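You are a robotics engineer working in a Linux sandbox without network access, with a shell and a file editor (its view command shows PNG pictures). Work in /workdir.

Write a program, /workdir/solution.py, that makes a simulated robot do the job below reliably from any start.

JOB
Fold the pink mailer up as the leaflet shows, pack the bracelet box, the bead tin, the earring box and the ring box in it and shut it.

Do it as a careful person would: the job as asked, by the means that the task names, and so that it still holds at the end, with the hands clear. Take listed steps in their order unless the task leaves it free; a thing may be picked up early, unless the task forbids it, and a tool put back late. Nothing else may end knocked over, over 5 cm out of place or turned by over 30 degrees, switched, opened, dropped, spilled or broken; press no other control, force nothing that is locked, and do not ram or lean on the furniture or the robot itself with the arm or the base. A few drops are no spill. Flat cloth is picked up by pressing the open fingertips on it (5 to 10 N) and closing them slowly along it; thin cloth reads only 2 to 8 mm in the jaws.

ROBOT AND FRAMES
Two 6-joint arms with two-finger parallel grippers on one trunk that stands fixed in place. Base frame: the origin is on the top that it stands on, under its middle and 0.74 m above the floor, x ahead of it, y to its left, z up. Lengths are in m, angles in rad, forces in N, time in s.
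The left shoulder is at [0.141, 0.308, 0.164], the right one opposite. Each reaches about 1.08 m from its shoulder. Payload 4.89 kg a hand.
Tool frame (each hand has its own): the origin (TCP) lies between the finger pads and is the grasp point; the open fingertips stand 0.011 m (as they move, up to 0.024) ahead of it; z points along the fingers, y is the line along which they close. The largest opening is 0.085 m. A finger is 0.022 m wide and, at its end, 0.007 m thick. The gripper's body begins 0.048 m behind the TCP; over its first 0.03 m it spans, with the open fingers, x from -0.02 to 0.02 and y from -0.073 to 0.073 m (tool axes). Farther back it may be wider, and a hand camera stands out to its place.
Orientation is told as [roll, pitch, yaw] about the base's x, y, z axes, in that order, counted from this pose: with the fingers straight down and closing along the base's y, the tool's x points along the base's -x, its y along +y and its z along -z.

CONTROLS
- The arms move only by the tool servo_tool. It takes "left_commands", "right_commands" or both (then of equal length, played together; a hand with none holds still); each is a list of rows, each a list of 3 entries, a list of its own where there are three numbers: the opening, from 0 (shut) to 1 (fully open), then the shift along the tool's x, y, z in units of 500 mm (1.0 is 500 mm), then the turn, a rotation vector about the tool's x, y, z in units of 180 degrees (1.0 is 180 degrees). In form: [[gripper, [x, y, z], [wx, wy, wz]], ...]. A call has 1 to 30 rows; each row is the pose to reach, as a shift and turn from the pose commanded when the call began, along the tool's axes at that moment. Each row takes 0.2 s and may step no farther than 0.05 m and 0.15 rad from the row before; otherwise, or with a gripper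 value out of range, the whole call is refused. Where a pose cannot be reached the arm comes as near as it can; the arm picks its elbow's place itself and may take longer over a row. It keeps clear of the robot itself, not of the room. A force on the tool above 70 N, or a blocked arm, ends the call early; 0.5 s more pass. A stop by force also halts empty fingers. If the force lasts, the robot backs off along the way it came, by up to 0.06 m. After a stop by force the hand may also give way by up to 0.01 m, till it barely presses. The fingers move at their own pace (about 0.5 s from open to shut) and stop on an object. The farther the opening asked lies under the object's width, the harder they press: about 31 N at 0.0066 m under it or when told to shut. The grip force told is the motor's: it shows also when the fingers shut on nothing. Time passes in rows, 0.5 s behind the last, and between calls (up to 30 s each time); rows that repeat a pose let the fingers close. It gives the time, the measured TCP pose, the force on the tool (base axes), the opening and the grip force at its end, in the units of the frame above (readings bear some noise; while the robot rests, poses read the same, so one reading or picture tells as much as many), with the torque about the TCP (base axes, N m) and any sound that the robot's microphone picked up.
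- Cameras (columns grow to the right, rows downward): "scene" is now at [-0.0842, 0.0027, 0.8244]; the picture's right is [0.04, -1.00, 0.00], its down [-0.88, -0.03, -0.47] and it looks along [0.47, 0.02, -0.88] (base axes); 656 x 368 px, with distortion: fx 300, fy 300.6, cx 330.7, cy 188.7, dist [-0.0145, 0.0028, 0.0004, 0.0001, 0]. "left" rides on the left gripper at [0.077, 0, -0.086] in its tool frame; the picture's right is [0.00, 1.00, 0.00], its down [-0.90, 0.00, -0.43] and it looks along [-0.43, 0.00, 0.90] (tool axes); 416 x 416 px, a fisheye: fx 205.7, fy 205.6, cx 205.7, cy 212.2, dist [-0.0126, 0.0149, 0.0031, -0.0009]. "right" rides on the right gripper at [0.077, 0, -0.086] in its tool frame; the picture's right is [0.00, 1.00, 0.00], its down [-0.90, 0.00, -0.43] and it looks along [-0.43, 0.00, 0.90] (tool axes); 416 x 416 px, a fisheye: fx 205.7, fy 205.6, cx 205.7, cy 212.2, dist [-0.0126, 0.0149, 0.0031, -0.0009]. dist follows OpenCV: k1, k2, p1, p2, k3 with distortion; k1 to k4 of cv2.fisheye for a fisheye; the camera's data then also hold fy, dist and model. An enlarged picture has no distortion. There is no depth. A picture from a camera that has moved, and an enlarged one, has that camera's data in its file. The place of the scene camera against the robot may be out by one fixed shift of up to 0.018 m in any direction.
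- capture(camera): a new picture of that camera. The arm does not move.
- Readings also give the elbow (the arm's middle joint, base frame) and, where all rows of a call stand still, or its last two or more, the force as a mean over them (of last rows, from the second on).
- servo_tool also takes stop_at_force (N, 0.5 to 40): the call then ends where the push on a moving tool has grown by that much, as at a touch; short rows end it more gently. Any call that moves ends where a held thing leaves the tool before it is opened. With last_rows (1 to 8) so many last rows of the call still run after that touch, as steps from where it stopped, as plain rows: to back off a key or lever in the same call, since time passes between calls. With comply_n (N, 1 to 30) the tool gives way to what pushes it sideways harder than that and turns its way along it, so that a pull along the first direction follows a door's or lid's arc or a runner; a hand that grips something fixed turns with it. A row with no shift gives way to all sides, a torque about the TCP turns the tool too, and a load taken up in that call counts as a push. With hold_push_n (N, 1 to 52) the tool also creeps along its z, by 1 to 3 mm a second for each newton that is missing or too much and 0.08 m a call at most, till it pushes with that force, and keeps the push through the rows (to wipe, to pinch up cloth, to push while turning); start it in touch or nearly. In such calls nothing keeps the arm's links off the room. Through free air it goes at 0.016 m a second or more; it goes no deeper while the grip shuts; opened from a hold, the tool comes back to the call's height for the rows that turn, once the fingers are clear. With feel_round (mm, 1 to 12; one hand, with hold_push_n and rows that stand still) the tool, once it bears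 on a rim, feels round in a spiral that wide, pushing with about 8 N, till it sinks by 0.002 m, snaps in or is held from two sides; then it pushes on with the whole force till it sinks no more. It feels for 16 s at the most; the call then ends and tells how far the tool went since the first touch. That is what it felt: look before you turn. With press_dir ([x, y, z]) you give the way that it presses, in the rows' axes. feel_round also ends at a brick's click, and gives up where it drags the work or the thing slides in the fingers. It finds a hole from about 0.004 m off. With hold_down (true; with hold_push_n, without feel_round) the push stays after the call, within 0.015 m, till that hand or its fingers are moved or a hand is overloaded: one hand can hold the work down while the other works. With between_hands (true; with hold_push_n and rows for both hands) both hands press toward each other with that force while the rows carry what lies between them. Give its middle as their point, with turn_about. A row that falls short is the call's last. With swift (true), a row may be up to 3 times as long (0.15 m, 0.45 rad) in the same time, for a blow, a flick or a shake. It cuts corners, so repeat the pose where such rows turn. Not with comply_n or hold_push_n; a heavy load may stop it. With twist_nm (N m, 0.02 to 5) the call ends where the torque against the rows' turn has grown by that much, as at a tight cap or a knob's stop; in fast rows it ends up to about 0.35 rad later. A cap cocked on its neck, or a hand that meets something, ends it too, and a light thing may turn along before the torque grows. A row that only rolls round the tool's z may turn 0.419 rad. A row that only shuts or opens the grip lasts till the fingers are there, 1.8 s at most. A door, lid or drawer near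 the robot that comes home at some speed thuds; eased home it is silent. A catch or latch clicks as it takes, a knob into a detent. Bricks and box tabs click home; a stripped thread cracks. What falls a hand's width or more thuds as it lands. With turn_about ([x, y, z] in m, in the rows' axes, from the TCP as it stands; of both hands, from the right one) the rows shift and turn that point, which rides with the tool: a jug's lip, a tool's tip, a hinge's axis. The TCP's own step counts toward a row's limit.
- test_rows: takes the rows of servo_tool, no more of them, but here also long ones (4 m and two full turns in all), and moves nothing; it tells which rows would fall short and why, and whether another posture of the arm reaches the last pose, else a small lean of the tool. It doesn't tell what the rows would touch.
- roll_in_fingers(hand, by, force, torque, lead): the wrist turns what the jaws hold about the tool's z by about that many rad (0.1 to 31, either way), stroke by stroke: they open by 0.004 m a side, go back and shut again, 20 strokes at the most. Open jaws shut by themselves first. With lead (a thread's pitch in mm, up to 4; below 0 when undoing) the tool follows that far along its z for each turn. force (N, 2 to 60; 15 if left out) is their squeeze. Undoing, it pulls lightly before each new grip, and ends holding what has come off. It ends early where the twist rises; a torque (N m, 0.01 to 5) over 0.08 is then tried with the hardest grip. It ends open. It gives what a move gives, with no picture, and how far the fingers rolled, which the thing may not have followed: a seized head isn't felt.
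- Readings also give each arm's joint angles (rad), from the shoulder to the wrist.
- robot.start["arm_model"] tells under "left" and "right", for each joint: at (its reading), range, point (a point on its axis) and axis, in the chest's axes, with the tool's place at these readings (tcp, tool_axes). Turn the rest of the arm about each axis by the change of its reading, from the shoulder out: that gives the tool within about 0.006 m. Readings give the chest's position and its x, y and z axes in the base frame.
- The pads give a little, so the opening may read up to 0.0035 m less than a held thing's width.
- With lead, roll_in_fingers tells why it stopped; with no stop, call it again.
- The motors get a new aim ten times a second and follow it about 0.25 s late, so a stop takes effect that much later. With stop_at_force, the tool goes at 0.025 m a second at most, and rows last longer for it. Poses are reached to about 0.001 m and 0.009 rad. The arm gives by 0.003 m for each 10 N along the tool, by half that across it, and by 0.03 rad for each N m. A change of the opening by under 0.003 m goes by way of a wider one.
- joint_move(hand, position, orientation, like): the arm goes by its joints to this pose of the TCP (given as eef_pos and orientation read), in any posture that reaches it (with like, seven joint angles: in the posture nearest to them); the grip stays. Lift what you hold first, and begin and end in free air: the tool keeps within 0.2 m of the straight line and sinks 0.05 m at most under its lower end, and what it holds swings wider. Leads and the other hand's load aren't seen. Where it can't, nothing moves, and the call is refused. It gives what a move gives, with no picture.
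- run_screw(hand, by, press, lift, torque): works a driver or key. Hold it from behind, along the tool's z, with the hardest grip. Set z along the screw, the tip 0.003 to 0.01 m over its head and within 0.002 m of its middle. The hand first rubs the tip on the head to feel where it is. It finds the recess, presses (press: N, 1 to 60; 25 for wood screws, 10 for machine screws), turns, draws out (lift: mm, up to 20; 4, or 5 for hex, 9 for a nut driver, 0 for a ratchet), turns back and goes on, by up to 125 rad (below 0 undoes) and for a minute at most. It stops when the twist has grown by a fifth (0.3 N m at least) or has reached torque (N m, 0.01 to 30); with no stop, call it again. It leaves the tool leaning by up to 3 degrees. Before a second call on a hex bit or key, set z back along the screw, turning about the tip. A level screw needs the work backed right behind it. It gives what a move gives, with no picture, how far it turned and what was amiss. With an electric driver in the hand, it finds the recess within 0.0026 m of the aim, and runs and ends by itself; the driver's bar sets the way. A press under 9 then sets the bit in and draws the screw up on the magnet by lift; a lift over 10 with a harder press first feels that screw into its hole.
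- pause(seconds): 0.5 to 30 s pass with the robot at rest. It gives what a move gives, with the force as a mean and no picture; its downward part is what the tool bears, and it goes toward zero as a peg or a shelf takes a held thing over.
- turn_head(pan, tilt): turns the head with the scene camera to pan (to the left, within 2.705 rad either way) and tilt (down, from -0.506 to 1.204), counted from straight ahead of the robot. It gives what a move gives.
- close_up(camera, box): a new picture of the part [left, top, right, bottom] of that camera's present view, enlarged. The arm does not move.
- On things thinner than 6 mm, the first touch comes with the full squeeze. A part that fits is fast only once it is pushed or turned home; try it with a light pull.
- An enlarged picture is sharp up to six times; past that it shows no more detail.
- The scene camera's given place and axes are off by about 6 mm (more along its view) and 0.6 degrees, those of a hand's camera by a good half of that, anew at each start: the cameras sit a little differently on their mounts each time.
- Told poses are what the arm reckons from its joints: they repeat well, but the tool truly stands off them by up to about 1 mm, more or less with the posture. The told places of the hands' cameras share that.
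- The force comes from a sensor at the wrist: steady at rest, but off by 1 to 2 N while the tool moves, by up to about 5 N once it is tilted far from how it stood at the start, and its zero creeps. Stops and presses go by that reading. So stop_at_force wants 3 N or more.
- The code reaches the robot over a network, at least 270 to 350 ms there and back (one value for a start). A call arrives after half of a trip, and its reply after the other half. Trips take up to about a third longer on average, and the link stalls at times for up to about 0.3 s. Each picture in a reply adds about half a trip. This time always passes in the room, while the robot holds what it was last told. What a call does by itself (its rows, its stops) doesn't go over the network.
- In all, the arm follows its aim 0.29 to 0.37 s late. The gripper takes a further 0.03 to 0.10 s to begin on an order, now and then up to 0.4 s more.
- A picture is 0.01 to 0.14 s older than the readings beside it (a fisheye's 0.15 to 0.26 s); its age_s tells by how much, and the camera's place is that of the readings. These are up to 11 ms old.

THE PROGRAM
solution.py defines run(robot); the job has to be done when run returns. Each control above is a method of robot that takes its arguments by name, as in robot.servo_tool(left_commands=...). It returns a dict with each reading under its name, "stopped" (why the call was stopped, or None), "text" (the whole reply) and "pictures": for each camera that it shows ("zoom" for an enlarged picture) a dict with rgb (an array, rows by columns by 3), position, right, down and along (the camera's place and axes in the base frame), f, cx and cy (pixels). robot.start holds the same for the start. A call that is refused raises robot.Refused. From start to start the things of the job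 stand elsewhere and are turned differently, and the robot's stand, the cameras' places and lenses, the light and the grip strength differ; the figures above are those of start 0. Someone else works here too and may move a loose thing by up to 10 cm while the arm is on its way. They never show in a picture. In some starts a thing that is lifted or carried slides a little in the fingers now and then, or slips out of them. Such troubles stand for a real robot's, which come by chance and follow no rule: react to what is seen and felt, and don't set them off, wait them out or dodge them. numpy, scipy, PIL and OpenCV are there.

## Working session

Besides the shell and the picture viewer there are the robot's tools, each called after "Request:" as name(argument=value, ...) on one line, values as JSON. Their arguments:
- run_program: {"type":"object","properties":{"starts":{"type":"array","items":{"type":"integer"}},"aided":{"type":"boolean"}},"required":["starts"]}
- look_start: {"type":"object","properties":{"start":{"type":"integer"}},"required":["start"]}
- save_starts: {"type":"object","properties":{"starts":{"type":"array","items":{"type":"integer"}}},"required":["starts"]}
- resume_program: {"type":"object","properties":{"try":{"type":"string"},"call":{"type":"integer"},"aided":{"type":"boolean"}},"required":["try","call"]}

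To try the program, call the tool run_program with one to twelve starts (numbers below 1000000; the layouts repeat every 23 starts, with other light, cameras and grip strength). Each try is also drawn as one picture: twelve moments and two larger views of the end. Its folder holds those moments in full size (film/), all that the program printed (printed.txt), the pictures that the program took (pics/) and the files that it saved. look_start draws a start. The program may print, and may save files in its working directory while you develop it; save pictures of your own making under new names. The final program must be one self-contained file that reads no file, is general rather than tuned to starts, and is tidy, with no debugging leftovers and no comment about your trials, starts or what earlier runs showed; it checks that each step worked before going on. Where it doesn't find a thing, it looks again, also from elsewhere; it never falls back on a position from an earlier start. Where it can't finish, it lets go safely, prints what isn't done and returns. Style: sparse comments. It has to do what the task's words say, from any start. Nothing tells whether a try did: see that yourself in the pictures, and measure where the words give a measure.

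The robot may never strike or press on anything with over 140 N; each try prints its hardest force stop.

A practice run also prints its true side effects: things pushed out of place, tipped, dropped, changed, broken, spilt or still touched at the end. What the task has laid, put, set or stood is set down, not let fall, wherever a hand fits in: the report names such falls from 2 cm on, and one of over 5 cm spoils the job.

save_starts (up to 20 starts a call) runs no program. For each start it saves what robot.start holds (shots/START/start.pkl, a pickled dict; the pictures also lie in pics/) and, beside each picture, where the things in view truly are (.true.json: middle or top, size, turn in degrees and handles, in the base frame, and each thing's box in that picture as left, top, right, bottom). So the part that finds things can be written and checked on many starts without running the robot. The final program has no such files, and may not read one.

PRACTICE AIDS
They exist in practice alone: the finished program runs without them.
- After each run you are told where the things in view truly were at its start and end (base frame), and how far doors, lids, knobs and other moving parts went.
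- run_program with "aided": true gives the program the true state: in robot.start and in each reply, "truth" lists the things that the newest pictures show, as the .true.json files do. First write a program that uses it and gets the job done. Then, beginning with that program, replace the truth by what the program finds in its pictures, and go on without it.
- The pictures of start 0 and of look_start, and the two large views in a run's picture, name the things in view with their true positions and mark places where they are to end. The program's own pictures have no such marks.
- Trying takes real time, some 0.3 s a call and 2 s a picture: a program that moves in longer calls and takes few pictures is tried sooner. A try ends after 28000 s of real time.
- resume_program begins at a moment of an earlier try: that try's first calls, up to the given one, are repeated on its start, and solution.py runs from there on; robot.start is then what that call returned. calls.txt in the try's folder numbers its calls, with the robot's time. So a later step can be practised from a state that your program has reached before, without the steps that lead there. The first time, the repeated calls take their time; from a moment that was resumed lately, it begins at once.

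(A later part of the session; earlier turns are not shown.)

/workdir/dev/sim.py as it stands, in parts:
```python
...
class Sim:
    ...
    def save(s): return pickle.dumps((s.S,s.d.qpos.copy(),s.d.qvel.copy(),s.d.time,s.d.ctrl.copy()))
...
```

View /workdir/runs/048_start189/film.png

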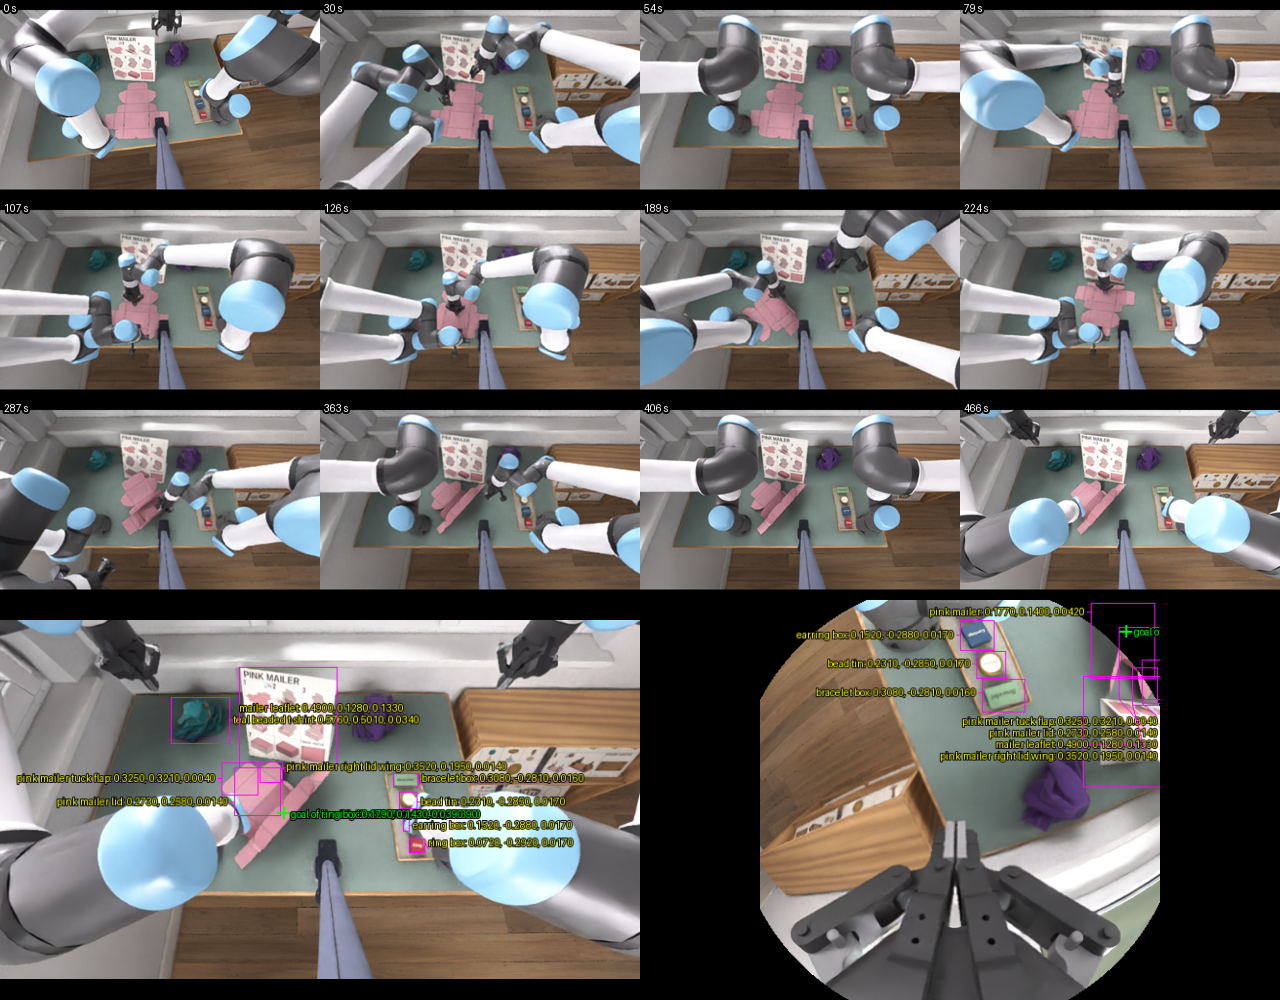

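View /workdir/runs/048_start191/film.png

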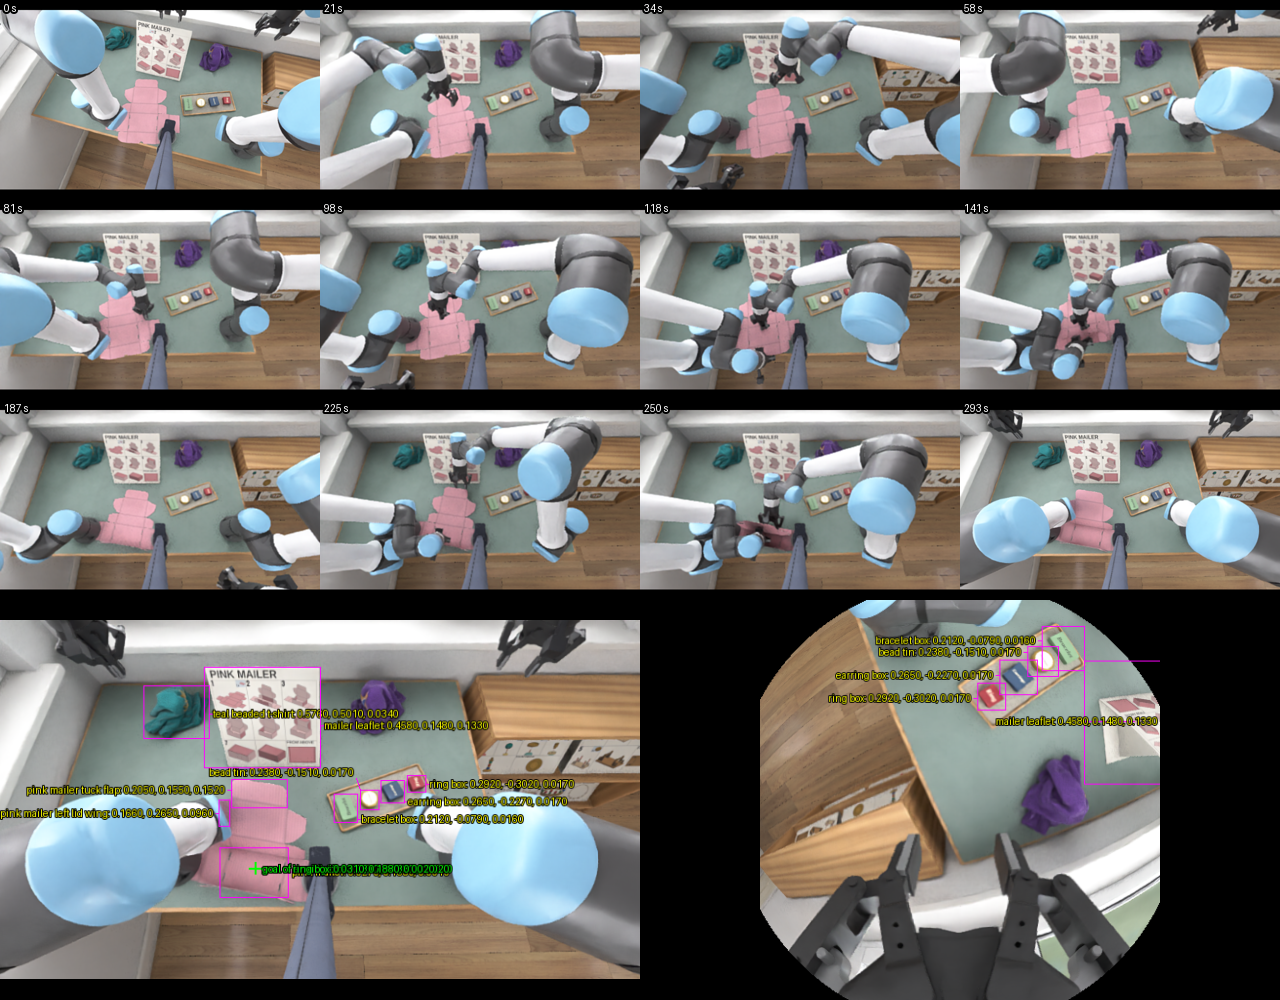

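```bash
cd /workdir; dev/py - <<'E'
from PIL import Image
n=['133_zoom','147_zoom','152_right','151_left','163_zoom','165_right','164_left','168_left','169_right','179_zoom','181_right','180_left']
out=Image.new('RGB',(1280,960))
for k,f in enumerate(n):
    im=Image.open('runs/048_start189/pics/%s.png'%f); im.thumbnail((320,320)); out.paste(im,(k%4*320,k//4*320))
out.save('/tmp/a.png')
E
for f in $(grep -l "passed its limit" runs/04[2-7]_start*/log.txt); do n=$(grep -n "passed its limit" $f | head -1 | cut -d: -f1); echo == $f; head -$n $f | grep CHOOSE | tail -1 | cut -c1-100; sed -n "$((n-3)),$((n+3))p" $f | cut -c1-170; done 2>&1 | grep -A8 -B1 "back wall room"; echo; grep -h "CHOOSE.*back wall room [-0-9]* (" runs/04[457]_start*/log.txt | awk '{print $8,$9,$10}' | sort | uniq -c
```

```text
== runs/042_start29/log.txt
CHOOSE 105 t253/887/41 back wall room 15 ('right', 8, 8, 'Press')
  127 t300/990/42 follow [-1 3 1 0] l=0 b=106 | r[-25.5  54.4  41.7] F[-0.1  1.7  1.3] w52
  128 t301/996/42 follow [-1 3 1 0] l=-20 b=119 | r[-26.   43.9  37.1] F[1.8 7.3 0.8] w52
  129 t304/1004/42 follow [-1 -1 1 1] l=-62 rbe=-12 b=143 lbe=-12 | r[-26.8  17.9  30.5] F[-0.9  1.6  2.6] w52
    > stopped in row 9 (left hand): the force on the tool passed its limit at 70 N (the readings are from after the stop); the commanded pose is now the measured one
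PRINT Trying again: a move was stopped in row 9 (left hand): the force on the tool passed its limit at 70 N (the readings are from after the stop); the commanded pose is 
  130 t306/1009/42 back_off [-1 -1 1 1] t=-1 l=-50 rbe=-7 lbe=-7 | l[ 51.8 -28.7  79.5] F[-1.   0.1 -1.1] w0
  131 t308/1014/42 back_off [1 -27 1 -4] l=-24 rbe=-1 b=97 lbe=-1 | r[-26.2  56.9  87.4] F[ 0.3  1.1 -1.4] w51
== runs/044_start120/log.txt
CHOOSE 78 t196/672/29 back wall room 7 ('left', 1, 14, 'Press')
  99 t240/804/30 follow [2 1 1 -0] b=105 l=0 | l[ 0.5 54.7 41.1] F[-1.4  0.5  2.7] w51
  100 t242/807/30 follow [2 1 1 -0] b=119 l=-21 | l[ 0.5 43.3 36.3] F[-1.2  5.4  4.1] w51
  101 t244/814/30 follow [3 -3 1 -0] lbe=-10 b=142 l=-61 rbe=-10 | l[ 0.4 19.4 29.6] F[-0.6 -0.7  5. ] w51
    > stopped in row 9 (right hand): the force on the tool passed its limit at 70 N (the readings are from after the stop); the commanded pose is now the measured one
PRINT Trying again: a move was stopped in row 9 (right hand): the force on the tool passed its limit at 70 N (the readings are from after the stop); the commanded pose is
  102 t246/821/30 back_off [3 -4 1 -1] t=0 lbe=-1 b=100 l=-23 | l[ 0.1 59.  86.7] F[-1.3 -1.1  1. ] w51
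  103 t248/825/30 back_off [3 -4 1 -1] rbe=-1 | r[-49.7 -30.5  80.9] F[ 0.9  0.2 -0.2] w0
== runs/044_start133/log.txt
CHOOSE 70 t170/548/22 back wall room 16 ('right', 5, 8, 'Press')
  92 t216/662/22 follow [-1 0 1 0] b=104 l=-2 | r[-24.8  55.1  41.7] F[0.9 0.8 1.5] w50
  93 t218/665/22 follow [-1 0 1 0] b=119 l=-21 | r[-24.7  43.1  37. ] F[-0.9  5.6  1.9] w51
  94 t221/672/22 follow [-1 -3 1 1] b=142 l=-61 lbe=-11 rbe=-11 | r[-24.9  18.3  29.9] F[ 0.2 -0.7  3.1] w51
    > stopped in row 9 (left hand): the force on the tool passed its limit at 70 N (the readings are from after the stop); the commanded pose is now the measured one
PRINT Trying again: a move was stopped in row 9 (left hand): the force on the tool passed its limit at 70 N (the readings are from after the stop); the commanded pose is 
  95 t223/679/22 back_off [-1 -3 1 1] l=-50 lbe=-6 rbe=-6 t=-1 | l[ 50.9 -29.6  80.7] F[ 1.4 -0.8  0.5] w0
  96 t225/684/22 back_off [3 -28 1 -9] b=97 l=-24 lbe=-1 rbe=-1 | r[-24.9  58.1  87.4] F[ 0.8 -0.8 -0.5] w50
== runs/045_start145/log.txt
CHOOSE 71 t168/581/18 back wall room 4 ('right', 6, 13, 'Press')
    > the left forearm leant on something, up to 4 N
  96 t227/769/19 follow [-1 0 1 -0] l=-18 b=118 | r[24.9 42.1 36.3] F[-0.4  7.5  2.5] w52
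  97 t230/780/19 follow [-0 -3 1 -1] l=-53 b=136 | r[23.5 17.8 36.1] F[0.2 1.1 3.5] w52
    > stopped in row 9 (left hand): the force on the tool passed its limit at 70 N (the readings are from after the stop); the commanded pose is now the measured one
  99 t242/822/19 follow [-0 -4 1 -1] l=-23 b=70 t=1 | r[ 25.4 190.2  53.3] F[-0.8  0.9  0.4] w52
  100 t244/826/19 let_go [-0 -4 1 -1]  | l[-16.1 -33.6  94.6] F[ 1.5  0.  -1.3] w0
LOCATE 103 t244/860/20 place [ 27.5 187.2 260.4] error [-0.7 -0.6 -0.4] views [('s', 101), ('l', 102), ('r', 103)] met [791. 534. 298.] missed [ 1. 25.  1.] doubt [0.3 0.
== runs/045_start158/log.txt
CHOOSE 96 t232/836/37 back wall room 8 ('right', 14, 13, 'Press')
  119 t288/977/38 follow [-1 1 1 -1] l=0 b=104 | r[45.  53.  39.2] F[-0.   2.4  0.6] w51
  120 t289/983/38 follow [-1 1 1 -1] l=-17 b=118 | r[44.5 42.4 35. ] F[2.3 8.5 2.4] w51
  121 t292/989/38 follow [-1 -2 1 -2] l=-49 b=134 | r[44.8 21.6 34.2] F[0.9 1.3 2.7] w51
    > stopped in row 9 (left hand): the force on the tool passed its limit at 70 N (the readings are from after the stop); the commanded pose is now the measured one
  123 t304/1012/38 follow [-1 -2 1 -2] t=0 l=-20 b=68 | r[ 44.6 189.1  52.5] F[-0.5  0.8 -0.8] w51
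  124 t306/1017/38 let_go [-1 -2 1 -2]  | l[-15.5 -33.3  94.4] F[-0.4  0.  -1. ] w0
LOCATE 127 t306/1049/39 place [ 42.  175.2 261.4] error [-0.9  0.8 -0.4] views [('s', 125), ('l', 126), ('r', 127)] met [794. 514. 407.] missed [ 1. 34. 11.] doubt [0.2 0
== runs/047_start169/log.txt

      1 ('left', 0, 3,
      1 ('left', 1, 14,
      1 ('left', 4, 8,
      1 ('left', 5, 3,
      1 ('left', 5, 4,
      3 ('left', 5, 8,
      2 ('right', 0, 0,
      1 ('right', 0, 3,
      1 ('right', 0, 6,
      5 ('right', 0, 8,
      1 ('right', 1, 11,
      1 ('right', 1, 5,
      1 ('right', 12, 6,
      2 ('right', 14, 0,
      1 ('right', 14, 13,
      1 ('right', 14, 6,
      2 ('right', 4, 14,
      5 ('right', 4, 8,
      4 ('right', 5, 0,
      2 ('right', 5, 5,
      1 ('right', 5, 8,
      1 ('right', 6, 11,
      2 ('right', 6, 13,
      1 ('right', 9, 13,
```

View /tmp/a.png

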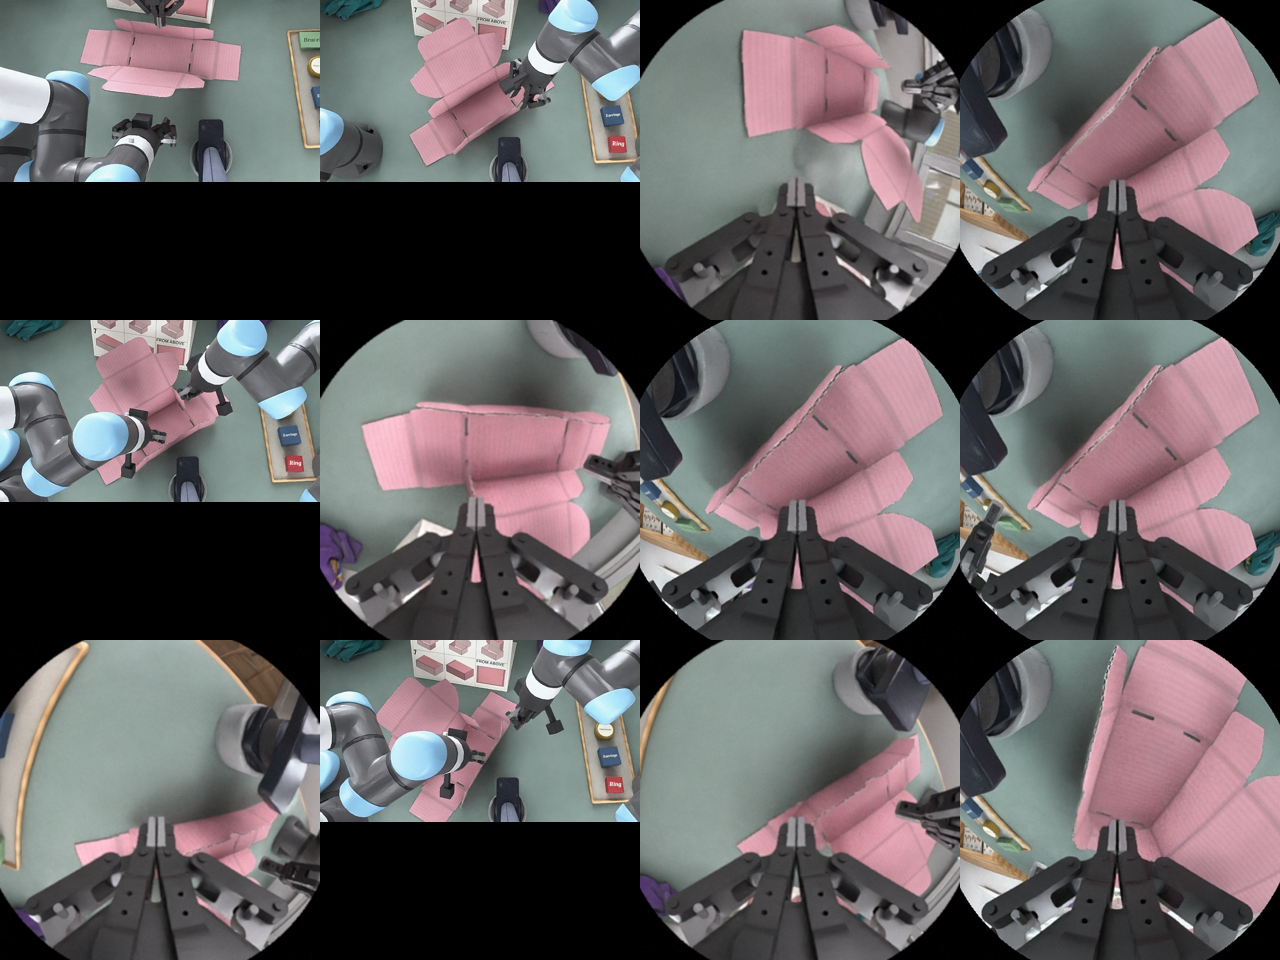

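```bash
cd /workdir; wc -l src/*.py; cat src/d_steps.py
```

```text
   276 src/a_geometry.py
    72 src/b_mailer.py
   172 src/c_motion.py
   367 src/d_steps.py
   239 src/e_plan.py
   329 src/f_vision.py
   223 src/g_eyes.py
   313 src/h_job.py
  1991 total


# What the hands do, in the mailer's frame. A flap's strokes are written with x pointing outward.

class Stroke:
    """Poses that are played in rows of the given length. The kind tells what is done besides.
    During: the part of the task's shapes that the card goes through meanwhile."""

    def __init__(self, step, poses, kind=None, during=(0, None)):
        self.step, self.poses, self.kind, self.during = step, poses, kind, during


class Way:
    """The strokes of one hand."""

    def __init__(self, *strokes):
        self.strokes = strokes
        self.poses = [p for stroke in strokes for p in stroke.poses]

    def mapped(self, change):
        return Way(*[Stroke(s.step, [change(p) for p in s.poses], s.kind, s.during) for s in self.strokes])

    def placed(self, place):
        return self.mapped(lambda p: p.placed(place))

    def mirrored(self, sx=1, sy=1):
        return self.mapped(lambda p: p.mirrored(sx, sy))


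def face(x, z, lean, camera, opening=51, roll=0, yaw=0):
    """Fingers with their narrow sides toward the card, placed by the lower edge of those sides."""
    R = ry(lean) @ rz(yaw) @ rx(roll)
    return Pose(np.array([x, 0, z]) + 11 * R[:, 0], R @ tool(camera), opening)


def against(point, normal, R, opening=0):
    """Fingers that touch a plane at this point, with the edge or corner that gets there first."""
    side = np.clip(8 * np.asarray(normal) @ R[:, :2], -1, 1)
    return Pose(point + R[:, :2] @ (side * (11, 7 + opening / 2)), R, opening)


def behind(crease, radius, angle, lean, camera, opening=51, aside=0, sway=0):
    """Fingers on the outside of a flap that stands at this angle."""
    return against((crease + radius * cos(angle), aside, radius * sin(angle)), (sin(angle), 0, -cos(angle)),
                   rx(-sway) @ tool(camera, lean, 0), opening)


def touching(x, y, z, R, opening=0):
    """Fingers with their lowest corner at the height z."""
    return Pose((x, y, z + np.abs(R[2, :2]) @ (11, 7 + opening / 2)), R, opening)


def catch(crease, length, camera, slack, raised):
    """One finger lifts the flap's edge by friction, the other gets under it, and both follow it up.
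    A flap that is raised already is met from outside."""
    x = crease + length

    def walk(dx, roll, yaw):
        return face(x + dx + 30 * sin(abs(yaw)), 30 * sin(roll), 0, camera, 51, roll, yaw)

    rise = []
    for height, lean in ((10, 3), (16, 9), (24, 15), (34, 21), (46, 25), (0.5 * length + 12, 25), (0.7 * length + 4, 25)):
        angle = np.degrees(np.arcsin(min(height, 0.7 * length + 4) / length))
        radius = length - 1.2 - slack * (angle / 45) ** 1.3
        rise.append(face(crease + radius * cos(angle) + 1.57 - 6 * sin(lean), radius * sin(angle) - 6 * cos(lean),
                         lean, camera, yaw=-3))
    lift = 2 * [walk(-1.2, 0, 3)] + [walk(-1.3, 3, 3)] + 2 * [walk(-1.5, 6, 3)] + [walk(-1.4, 6, 0)] + 2 * [walk(-1.5, 6, -3)]
    if raised:
        first = [Stroke(30, [rise[2].shifted(20).back(60), rise[2].shifted(20)], None, (0, 1)), Stroke(10, rise[2:5], None, (0, 2))]
    else:
        first = [Stroke(40, [walk(-14, 0, 3).at(60), walk(-14, 0, 3).at(5)], None, (0, 1)), Stroke(10, lift + rise[:5], 'edge', (0, 2))]
    return first + [Stroke(14, rise[5:], None, (1, 4))]


FRONT_OVER, HANDLE_OVER = 148, 105


def front_way(x, lean, camera, raised, over):
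    swing = [behind(56, 48, min(a, over), lean, camera) for a in (62, 90, 118, 134, over)]
    return Way(*catch(56, 61.7, camera, 0, raised), Stroke(10, swing, 'set'),
               Stroke(25, [face(50, 56, 25, camera), face(72, 100, 25, camera)])).placed((x, 0, -90))


def back_way(x, camera, lean, over, raised):
    """Lifts the lid by its edge, slides down behind it and presses the wall over. The other hand bends the lid back."""
    def at(*poses):
        return [behind(56, r, a, lean, camera, aside=np.clip(x, -25, 25) - x) for r, a in poses]

    swing = [behind(56, r, a, 25, camera) for r, a in ((214, 58), (212, 72), (212, 86), (205, 93))]
    return Way(*catch(56, 228.6, camera, 6, raised), Stroke(20, swing[:2], None, (3, 6)), Stroke(25, swing[2:], None, (5, 7)),
               Stroke(20, at((150, 99), (48, 104)), None, (6, 7)), Stroke(10, at((48, 120)), None, (6, 8)),
               Stroke(4, at((48, 126), (46, over)), 'set', (7, 9)),
               Stroke(20, at((50, 100), (85, 38), (140, 26)), None, (9, 10))).placed((np.clip(x, -25, 25), 0, 90))


def ear_way(camera, first, last, entry, end):
    """For the right back ear. The hand leans one way at first, to pass the wing, and another at last."""
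    a, b = (Pose((0, 0, 0), tool(camera, *lean)) for lean in (first, last))

    def tip(x, y, u=0):
        return a.toward(b, u).shifted(x, y, 15)

    return Way(Stroke(30, [tip(*entry[0]).back(60)] + [tip(*point) for point in entry]),
               Stroke(12, [tip(119, 55), tip(104, 25, 0.4), tip(78, 17, 0.8), tip(54, end, 1)], 'set'),
               Stroke(20, [tip(70, 26, 1).back(25), tip(70, 26, 1).back(90)]))


def outer_way(camera, raised):
    return Way(*catch(85.8, 129.9, camera, 14, raised), Stroke(14, [behind(85.8, 108, a, 25, camera) for a in (60, 76, 92)]),
               Stroke(25, [behind(85.8, r, a, 25, camera) for r, a in ((110, 72), (150, 66))]))


def jaw(x, z, opening, lean, camera):
    """Jaws across the side wall, placed by the inner finger's tip."""
    return Pose(np.array([x, 0, z]) + opening / 2 * ry(lean) @ X, tool(camera, lean, 0), opening)


def inner_way(camera, outer, sagging):
    """The inner finger follows the flap's edge up on its arc, so that the edge stays near its tip, and rolls the flap over.
    The jaws close from an inward lean, so that the inner pad lifts the tabs along the floor to their slots.
    They then push down and ease their grip till they slide, which drags the tabs home.
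    A sagging front wall is pushed upright first, or its ear would be in the way."""
    arc = [jaw(90 + 128 * cos(a), 128 * sin(a) - 19, min(1.2 * a - 8, 50), 25, camera) for a in np.linspace(np.clip(outer - 14, 16, 28), 64, 5)]
    upright = [Pose((50, y, z), tool(camera), 50) for y, z in ((-95, 120), (-95, 45), (-67, 45), (-67, 45), (-80, 60), (-80, 120))]
    shut = Pose((83.3, 0, 24), tool(camera))
    closing = [jaw(*a, camera) for a in ((52, 32, 44, -12), (56.5, 22, 38, -12), (66, 22, 26, -8.5), (73.5, 22, 16, -4), (78.5, 22, 9, -1))]
    return Way(*[Stroke(20, upright + [jaw(238, 115, 50, 25, camera)])] if sagging else (),
               Stroke(25, [arc[0].back(65).shifted(15), arc[0]]), Stroke(15, arc[1:] + [jaw(95, 92, 50, 25, camera)]),
               Stroke(10, [jaw(72, 92, 50, 25, camera), jaw(50, 72, 42, 25, camera)]),
               Stroke(8, [jaw(52, 50, 36, 15, camera)]), Stroke(4, closing + 3 * [shut]),
               Stroke(3, [shut.at(9)] + 4 * [shut.at(9).opened(3.2)]),
               Stroke(20, 2 * [shut.opened(40).at(20)], 'locked'), Stroke(30, [shut.opened(40).at(100)]))


HINGE = np.array([0, 56, 62.9])
LID, HELD_LID = 109.6, -10


def on_lid(lid, along, tuck=0, beyond=0):
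    """A point on the middle line of the lid or its tuck. The lid is upright at 0 and shut at 90."""
    return HINGE + along * rx(lid) @ Z + beyond * rx(lid + tuck) @ Z


def wing_way(camera, lean):
    """One finger sweeps the wing round to the front, then the jaws squeeze it against the lid."""
    def at(x, front, rear):
        tip = HINGE + (x, -(front + rear) / 2, 70)
        return Pose(tip, tool(camera, lean, 0), front - rear).turned(rx(HELD_LID), HINGE)

    return Way(Stroke(30, [at(122, -30, -40).back(70), at(122, -30, -40), at(122, -18, -30)]),
               Stroke(10, [at(118, 10, -20), at(106, 30, -20), at(88, 38, -20), at(70, 38, -20), at(60, 32, -16)]),
               Stroke(8, [at(60, 15, -8)] + 3 * [at(60, 4, -3)]),
               Stroke(25, [at(64, 30, -14), at(100, 45, -14).back(20), at(100, 45, -14).back(80)]))


def tuck_way(lid, camera, x, aside):
    """Takes the tuck loosely between the jaws and bends it forward while the lid goes back."""
    def at(lid, tuck, opening, beyond=13):
        return Pose(on_lid(lid, LID, tuck, beyond) + x * X, rx(lid + tuck) @ tool(camera, aside, 0), opening)

    return Way(Stroke(25, [at(lid, 0, 60, 85), at(lid, 0, 60)]), Stroke(12, [at(lid, 0, 5)]),
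               Stroke(10, [at(lid + u * (-55 - lid), 95 * u, 5) for u in np.linspace(0, 1, 6)[1:]]),
               Stroke(20, [at(-45, 70, 30), at(-40, 62, 40, 90)]))


def lid_way(lid, camera):
    """The front finger swings the lid forward and runs on over the tuck. The jaws then steer the corner home."""
    def push(lid, lean, off=0):
        return against(on_lid(lid, 95) + (0.85 + off) * rx(lid) @ Y, rx(lid) @ Y, rx(lean) @ tool(camera), 40)

    def astride(lid, tuck, lean, grip=38, opening=None):
        front, normal, across = on_lid(lid, LID, tuck, grip) + 0.85 * rx(lid + tuck) @ Y, rx(lid) @ Y, rx(lean) @ Y
        opening = opening or ((HINGE - front) @ normal + 0.85) / (across @ normal)
        return Pose(front + opening / 2 * across, rx(lean) @ tool(camera), opening)

    def heel(lid, along, lean, opening):
        return Pose(on_lid(lid, along) + 0.85 * rx(lid) @ Y - opening / 2 * rx(lean) @ Y, rx(lean) @ tool(camera), opening)

    swing = [push(a, np.interp(a, (-20, 0, 20, 44), (-25, -20, -12, 0))) for a in (lid + 10, 0, 20) if lid < a < 44] + [push(44, 0)]
    first = push(lid, np.interp(lid, (-20, 44), (-30, 0)), 35)
    return Way(Stroke(30, [first.back(70), first]), Stroke(12, swing),
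               Stroke(8, [astride(42, 50, 0, 0, 40), astride(40, 62, 0, 38, 45)]),
               Stroke(5, [astride(40, 85, 3, 38, 56), astride(41, 116, 8, 38, 43), astride(54, 116, 18, 38, 43),
                          astride(68, 112, 24, 35, 43)]),
               Stroke(6, [heel(73, 80, 12, 43), heel(82, 80, 0, 43), heel(92, 80, 0, 43)], 'set'),
               Stroke(25, [heel(90, 80, 0, 43).shifted(z=75)]))


class Thing:
    """Something to pack: its width between the jaws, length and height, and its spot in the box.
    at: its x, y, yaw and the height of its foot, while it is known to lie outside."""

    def __init__(self, name, size, spot, tilt, symmetry):
        self.name, self.size, self.spot, self.tilt, self.symmetry = name, size, np.array(spot), tilt, symmetry
        self.grip, self.round = size[2] - (10 if tilt else 14), symmetry < 90
        circle = [(cos(a), sin(a)) for a in range(0, 360, 18)]
        self.outline = np.array(circle if self.round else rectangle(-1, 1, -1, 1)) * size[:2] / 2
        self.at, self.packed = None, False

    def points(self):
        return to_base(level(filled(self.outline, 10), self.at[3] + self.size[2] - 3), self.at)

    def picks(self, pitch):
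        x, y, yaw, z = self.at
        return [Pose((x, y, z + self.grip), rz(yaw + turn) @ rx(pitch) @ tool(-90), self.size[0] + 18)
                for turn in range(0, 360, self.symmetry)]

    def put(self, pitch):
        """The lower things go in tilted, which keeps the finger's heel over the side wall."""
        tip = self.spot + self.size[0] / 2 * sin(abs(self.tilt)) * Z + self.grip * ry(self.tilt) @ Z
        return Pose(tip, ry(self.tilt) @ rx(pitch) @ tool(-90), self.size[0] - 7)


def goods():
    return [Thing('bracelet box', (47, 77, 20), (-38, 0, 1.7), 10, 180), Thing('bead tin', (56, 56, 22), (33, 0, 1.7), -10, 30),
            Thing('earring box', (52, 52, 22), (-33, 0, 21.7), 0, 90), Thing('ring box', (42, 42, 21), (33, 0, 23.7), 0, 90)]


def shove_way(camera, lean, by):
    """Pushes the flat mailer to its left, at the back ear, which is in line with its weight."""
    def tip(x, z):
        return touching(x, 67, z, tool(camera, lean, 90))

    return Way(Stroke(40, [tip(115, 5).back(70), tip(115, 5)]),
               Stroke(8, [tip(148, 0), tip(142 - by, 0)], 'table'), Stroke(30, [tip(146 - by, 1), tip(146 - by, 5).back(70)]))


class Press:
    """The other hand holds the base down."""
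    push = 22

    def __init__(self, x, y, camera, lean, toward, side=1):
        self.pose = touching(x, y, 0, tool(camera, lean, toward)).mirrored(side)
        self.poses = [self.pose, self.pose.back(95)]


class Brace:
    """The other hand stands on a back ear and draws the back wall upright by it."""

    def __init__(self, camera, lean, toward, side):
        self.R, self.side = tool(camera, lean, toward), side
        self.poses = [self.at(92, -4), self.at(72, 0).back(55)]

    def at(self, wall, above):
        y, z = 56 + 58.6 * cos(wall) - 20 * sin(wall), 0.9 + 58.6 * sin(wall) + 20 * cos(wall)
        return touching(83.5, y, z + above, self.R).mirrored(self.side)


class Rest:
    """The other hand stands with both fingertips on a side wall."""
    push = 16

    def __init__(self, lean, side):
        R = tool(0, lean, 0)
        self.pose = Pose((86.7, -8, 63.7) + 7.5 * ry(lean) @ X, R, 50).mirrored(side)
        self.poses = [self.pose, self.pose.back(60)]


class Clamp:
    """The other hand has the lid and its tuck between the fingers, near a corner."""

    def __init__(self, lid, camera, side):
        self.upright = Pose(HINGE + (52, 0, 99), tool(camera, 20, 0)).mirrored(side)
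        self.open = self.at(lid).opened(64).back(6)
        self.poses = [self.at(HELD_LID), self.open.back(75)]

    def at(self, lid):
        return self.upright.turned(rx(lid), HINGE)


class Pinch:
    """A hand has the front wall upright between its fingers."""

    def __init__(self, x, camera, lean):
        self.pose = Pose((x, -56, 29), tool(camera, lean, 0))
        self.poses = [self.pose, self.pose.opened(34).back(70)]


GRIPS = [Pinch(x, camera, lean) for camera in (0, 180) for x, lean in ((0, 0), (30, 7), (-30, -7), (45, 22), (-45, -22))]


class Task:
    """A piece of work: the ways to do it, the other hand's holds, the shapes that the card takes and is left in.
    It is done when the first crease of the shape after has that share of its angle."""

    def __init__(self, name, ways, holds, shapes, after, share=0.65):
        self.name, self.ways, self.holds, self.shapes, self.after = name, ways, holds, shapes, after
        self.crease = next(iter(after))
        self.least = share * after[self.crease]

    def done(self, shape):
        return shape.get(self.crease, 0) >= self.least


class Packing:
    def __init__(self, thing):
        self.name, self.thing, self.after = thing.name, thing, {}

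    def done(self, shape):
        return self.thing.packed


def locked(shape, side):
    return ('tabs', side) in shape


def front_task(shape, over=FRONT_OVER):
    """A crease springs back to about 0.64 of the angle that it was held at. This one can be made good till the back wall stands."""
    holds = [Press(x, 34, *a) for x in (0, 45, -45)
             for a in ((90, 22, 90), (90, 6, 90), (30, 25, 60), (150, 25, 120), (-90, 26, 90), (90, 25, 30), (90, 25, 150))]
    ways = [front_way(x, lean, camera, shape.get('front', 0) > 30, over).mirrored(s)
            for x, lean in ((0, 25), (50, 25), (-50, 25), (50, 15), (-50, 15)) for camera in (0, 180) for s in (1, -1)]
    shapes = [{'front': min(a, over)} for a in (12, 28, 45, 68, 90, 115, 140)]
    return Task('front wall', ways, holds, shapes, {'front': 0.64 * (over - 10)}, 0.93 if shape.get('back', 0) < 14 else 0.65)


def back_task(shape):
    holds = [Press(x, y, -90, lean, toward) for x in (0, 35, -35)
             for y, lean, toward in ((-11, 20, -90), (-8, 24, -60), (-8, 24, -120), (-14, 17, -45), (-14, 17, -135))]
    ways = [back_way(x, *a, shape.get('back', 0) > 14).mirrored(s)
            for x in (0, 25, -25, 45, -45) for a in ((0, 34, 145), (180, 44, 147)) for s in (1, -1)]
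    shapes = [{'back': a} for a in (12, 28, 45, 62, 82, 104)] + [{'back': a, 'lid': 100 - a} for a in (126, 150)]
    return Task('back wall', ways, holds, shapes + [{'back': 88, 'lid': -32}], {'back': 80, 'lid': -32})


def side_tasks(shape, s):
    side = 'right ' if s > 0 else 'left '
    aside = [Pinch(-45 * s, camera, -22 * s) for camera in (0, 180)] + [Pinch(-30 * s, camera, 0) for camera in (0, 180)]
    aside += [Press(-25, -3, 180, 15, 180, s), Press(-15, 0, -135, 20, -150, s)]
    backs = [ear_way(*a, [(160, 88), (126, 86)], 28).mirrored(s) for a in ((-45, (38, 0), (25, -50)), (-90, (48, 0), (18, -40)))]
    outward = np.linspace(min(shape.get(('front ear', s), 0) - 45, -75), -40, 3)
    entry = [(83.5 + r * cos(a), 56 - r * sin(a)) for r, a in zip((56, 50, 45), outward)]
    fronts = [ear_way(camera, (lean, 0), (lean, 0), entry, 23).mirrored(s, -1) for lean in (18, 32) for camera in (90, -90)]
    outers = [outer_way(camera, shape.get(('outer', s), 0) > 18).mirrored(s) for camera in (0, 180)]
    steady = aside[:4] + [Rest(22, -s)] if locked(shape, -s) else [Brace(0, 12, -45, -s), Brace(-40, 18, -45, -s)]
    inner = inner_way(-90, shape.get(('outer', s), 0), not locked(shape, -s) and 0 < shape.get('front', 0) < 85).mirrored(s)
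    rolled = {(part, s): 90 for part in ('tabs', 'inner', 'top', 'outer', 'front ear', 'back ear')}
    return [Task(side + 'back ear', backs, aside, [{('back ear', s): -20}], {('back ear', s): 87}, 0.55),
            Task(side + 'front ear', fronts, aside, [{('front ear', s): -20}], {('front ear', s): 87}, 0.55),
            Task(side + 'outer wall', outers, aside, [{('outer', s): a} for a in (15, 40, 65, 90)], {('outer', s): 46}, 0.6),
            Task(side + 'inner wall', [inner], steady, [{('outer', s): 90}], {**rolled, 'front': 90, 'back': 90})]


def lid_angle(shape):
    """How far the lid leans forward, seen from where its hinge is in the finished box."""
    end = outlines({**shape, 'back': max(shape.get('back', 0), 86)})['lid'][2] - HINGE
    return atan2(-end[1], end[2])


def closing_tasks(lid, things):
    pinches = [Pinch(45 * s, camera, 22 * s) for s in (1, -1) for camera in (0, 180)]
    rests = [Rest(22, s) for s in (1, -1)]
    wings = [Task(side + ' wing', [wing_way(camera, 40).mirrored(s) for camera in (0, 180)], [Clamp(lid, camera, -s) for camera in (0, 180)],
                  [{'back': 90, 'lid': HELD_LID, ('wing', s): a} for a in (0, 90)], {('wing', s): 90, 'lid': -23})
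             for side, s in (('right', 1), ('left', -1))]
    tucks = [tuck_way(lid, camera, x, 0.6 * x) for x in (0, 25, -25) for camera in (0, 180)]
    tuck = Task('tuck', tucks, rests + pinches, [{'lid': -50, 'tuck': 90}], {'tuck': 45, 'lid': -30}, 0.55)
    shut = Task('lid', [lid_way(lid, camera) for camera in (0, 180)], rests, [{'lid': 0}, {'lid': 45}], {'lid': 90, 'tuck': 90}, 0.92)
    return wings + [tuck] + [Packing(thing) for thing in things] + [shut]


def open_steps(shape, things):
    """What is still to do, in the leaflet's order. The order within a step is free."""
    right, left, closing = side_tasks(shape, 1), side_tasks(shape, -1), closing_tasks(lid_angle(shape), things)
    steps = [[front_task(shape)], [back_task(shape)], right[:2] + left[:2], [left[2], right[2]], [left[3], right[3]], closing[:2]]
    steps = [[task for task in step if not task.done(shape)] for step in steps + [[task] for task in closing[2:]]]
    return [step for step in steps if step]
```

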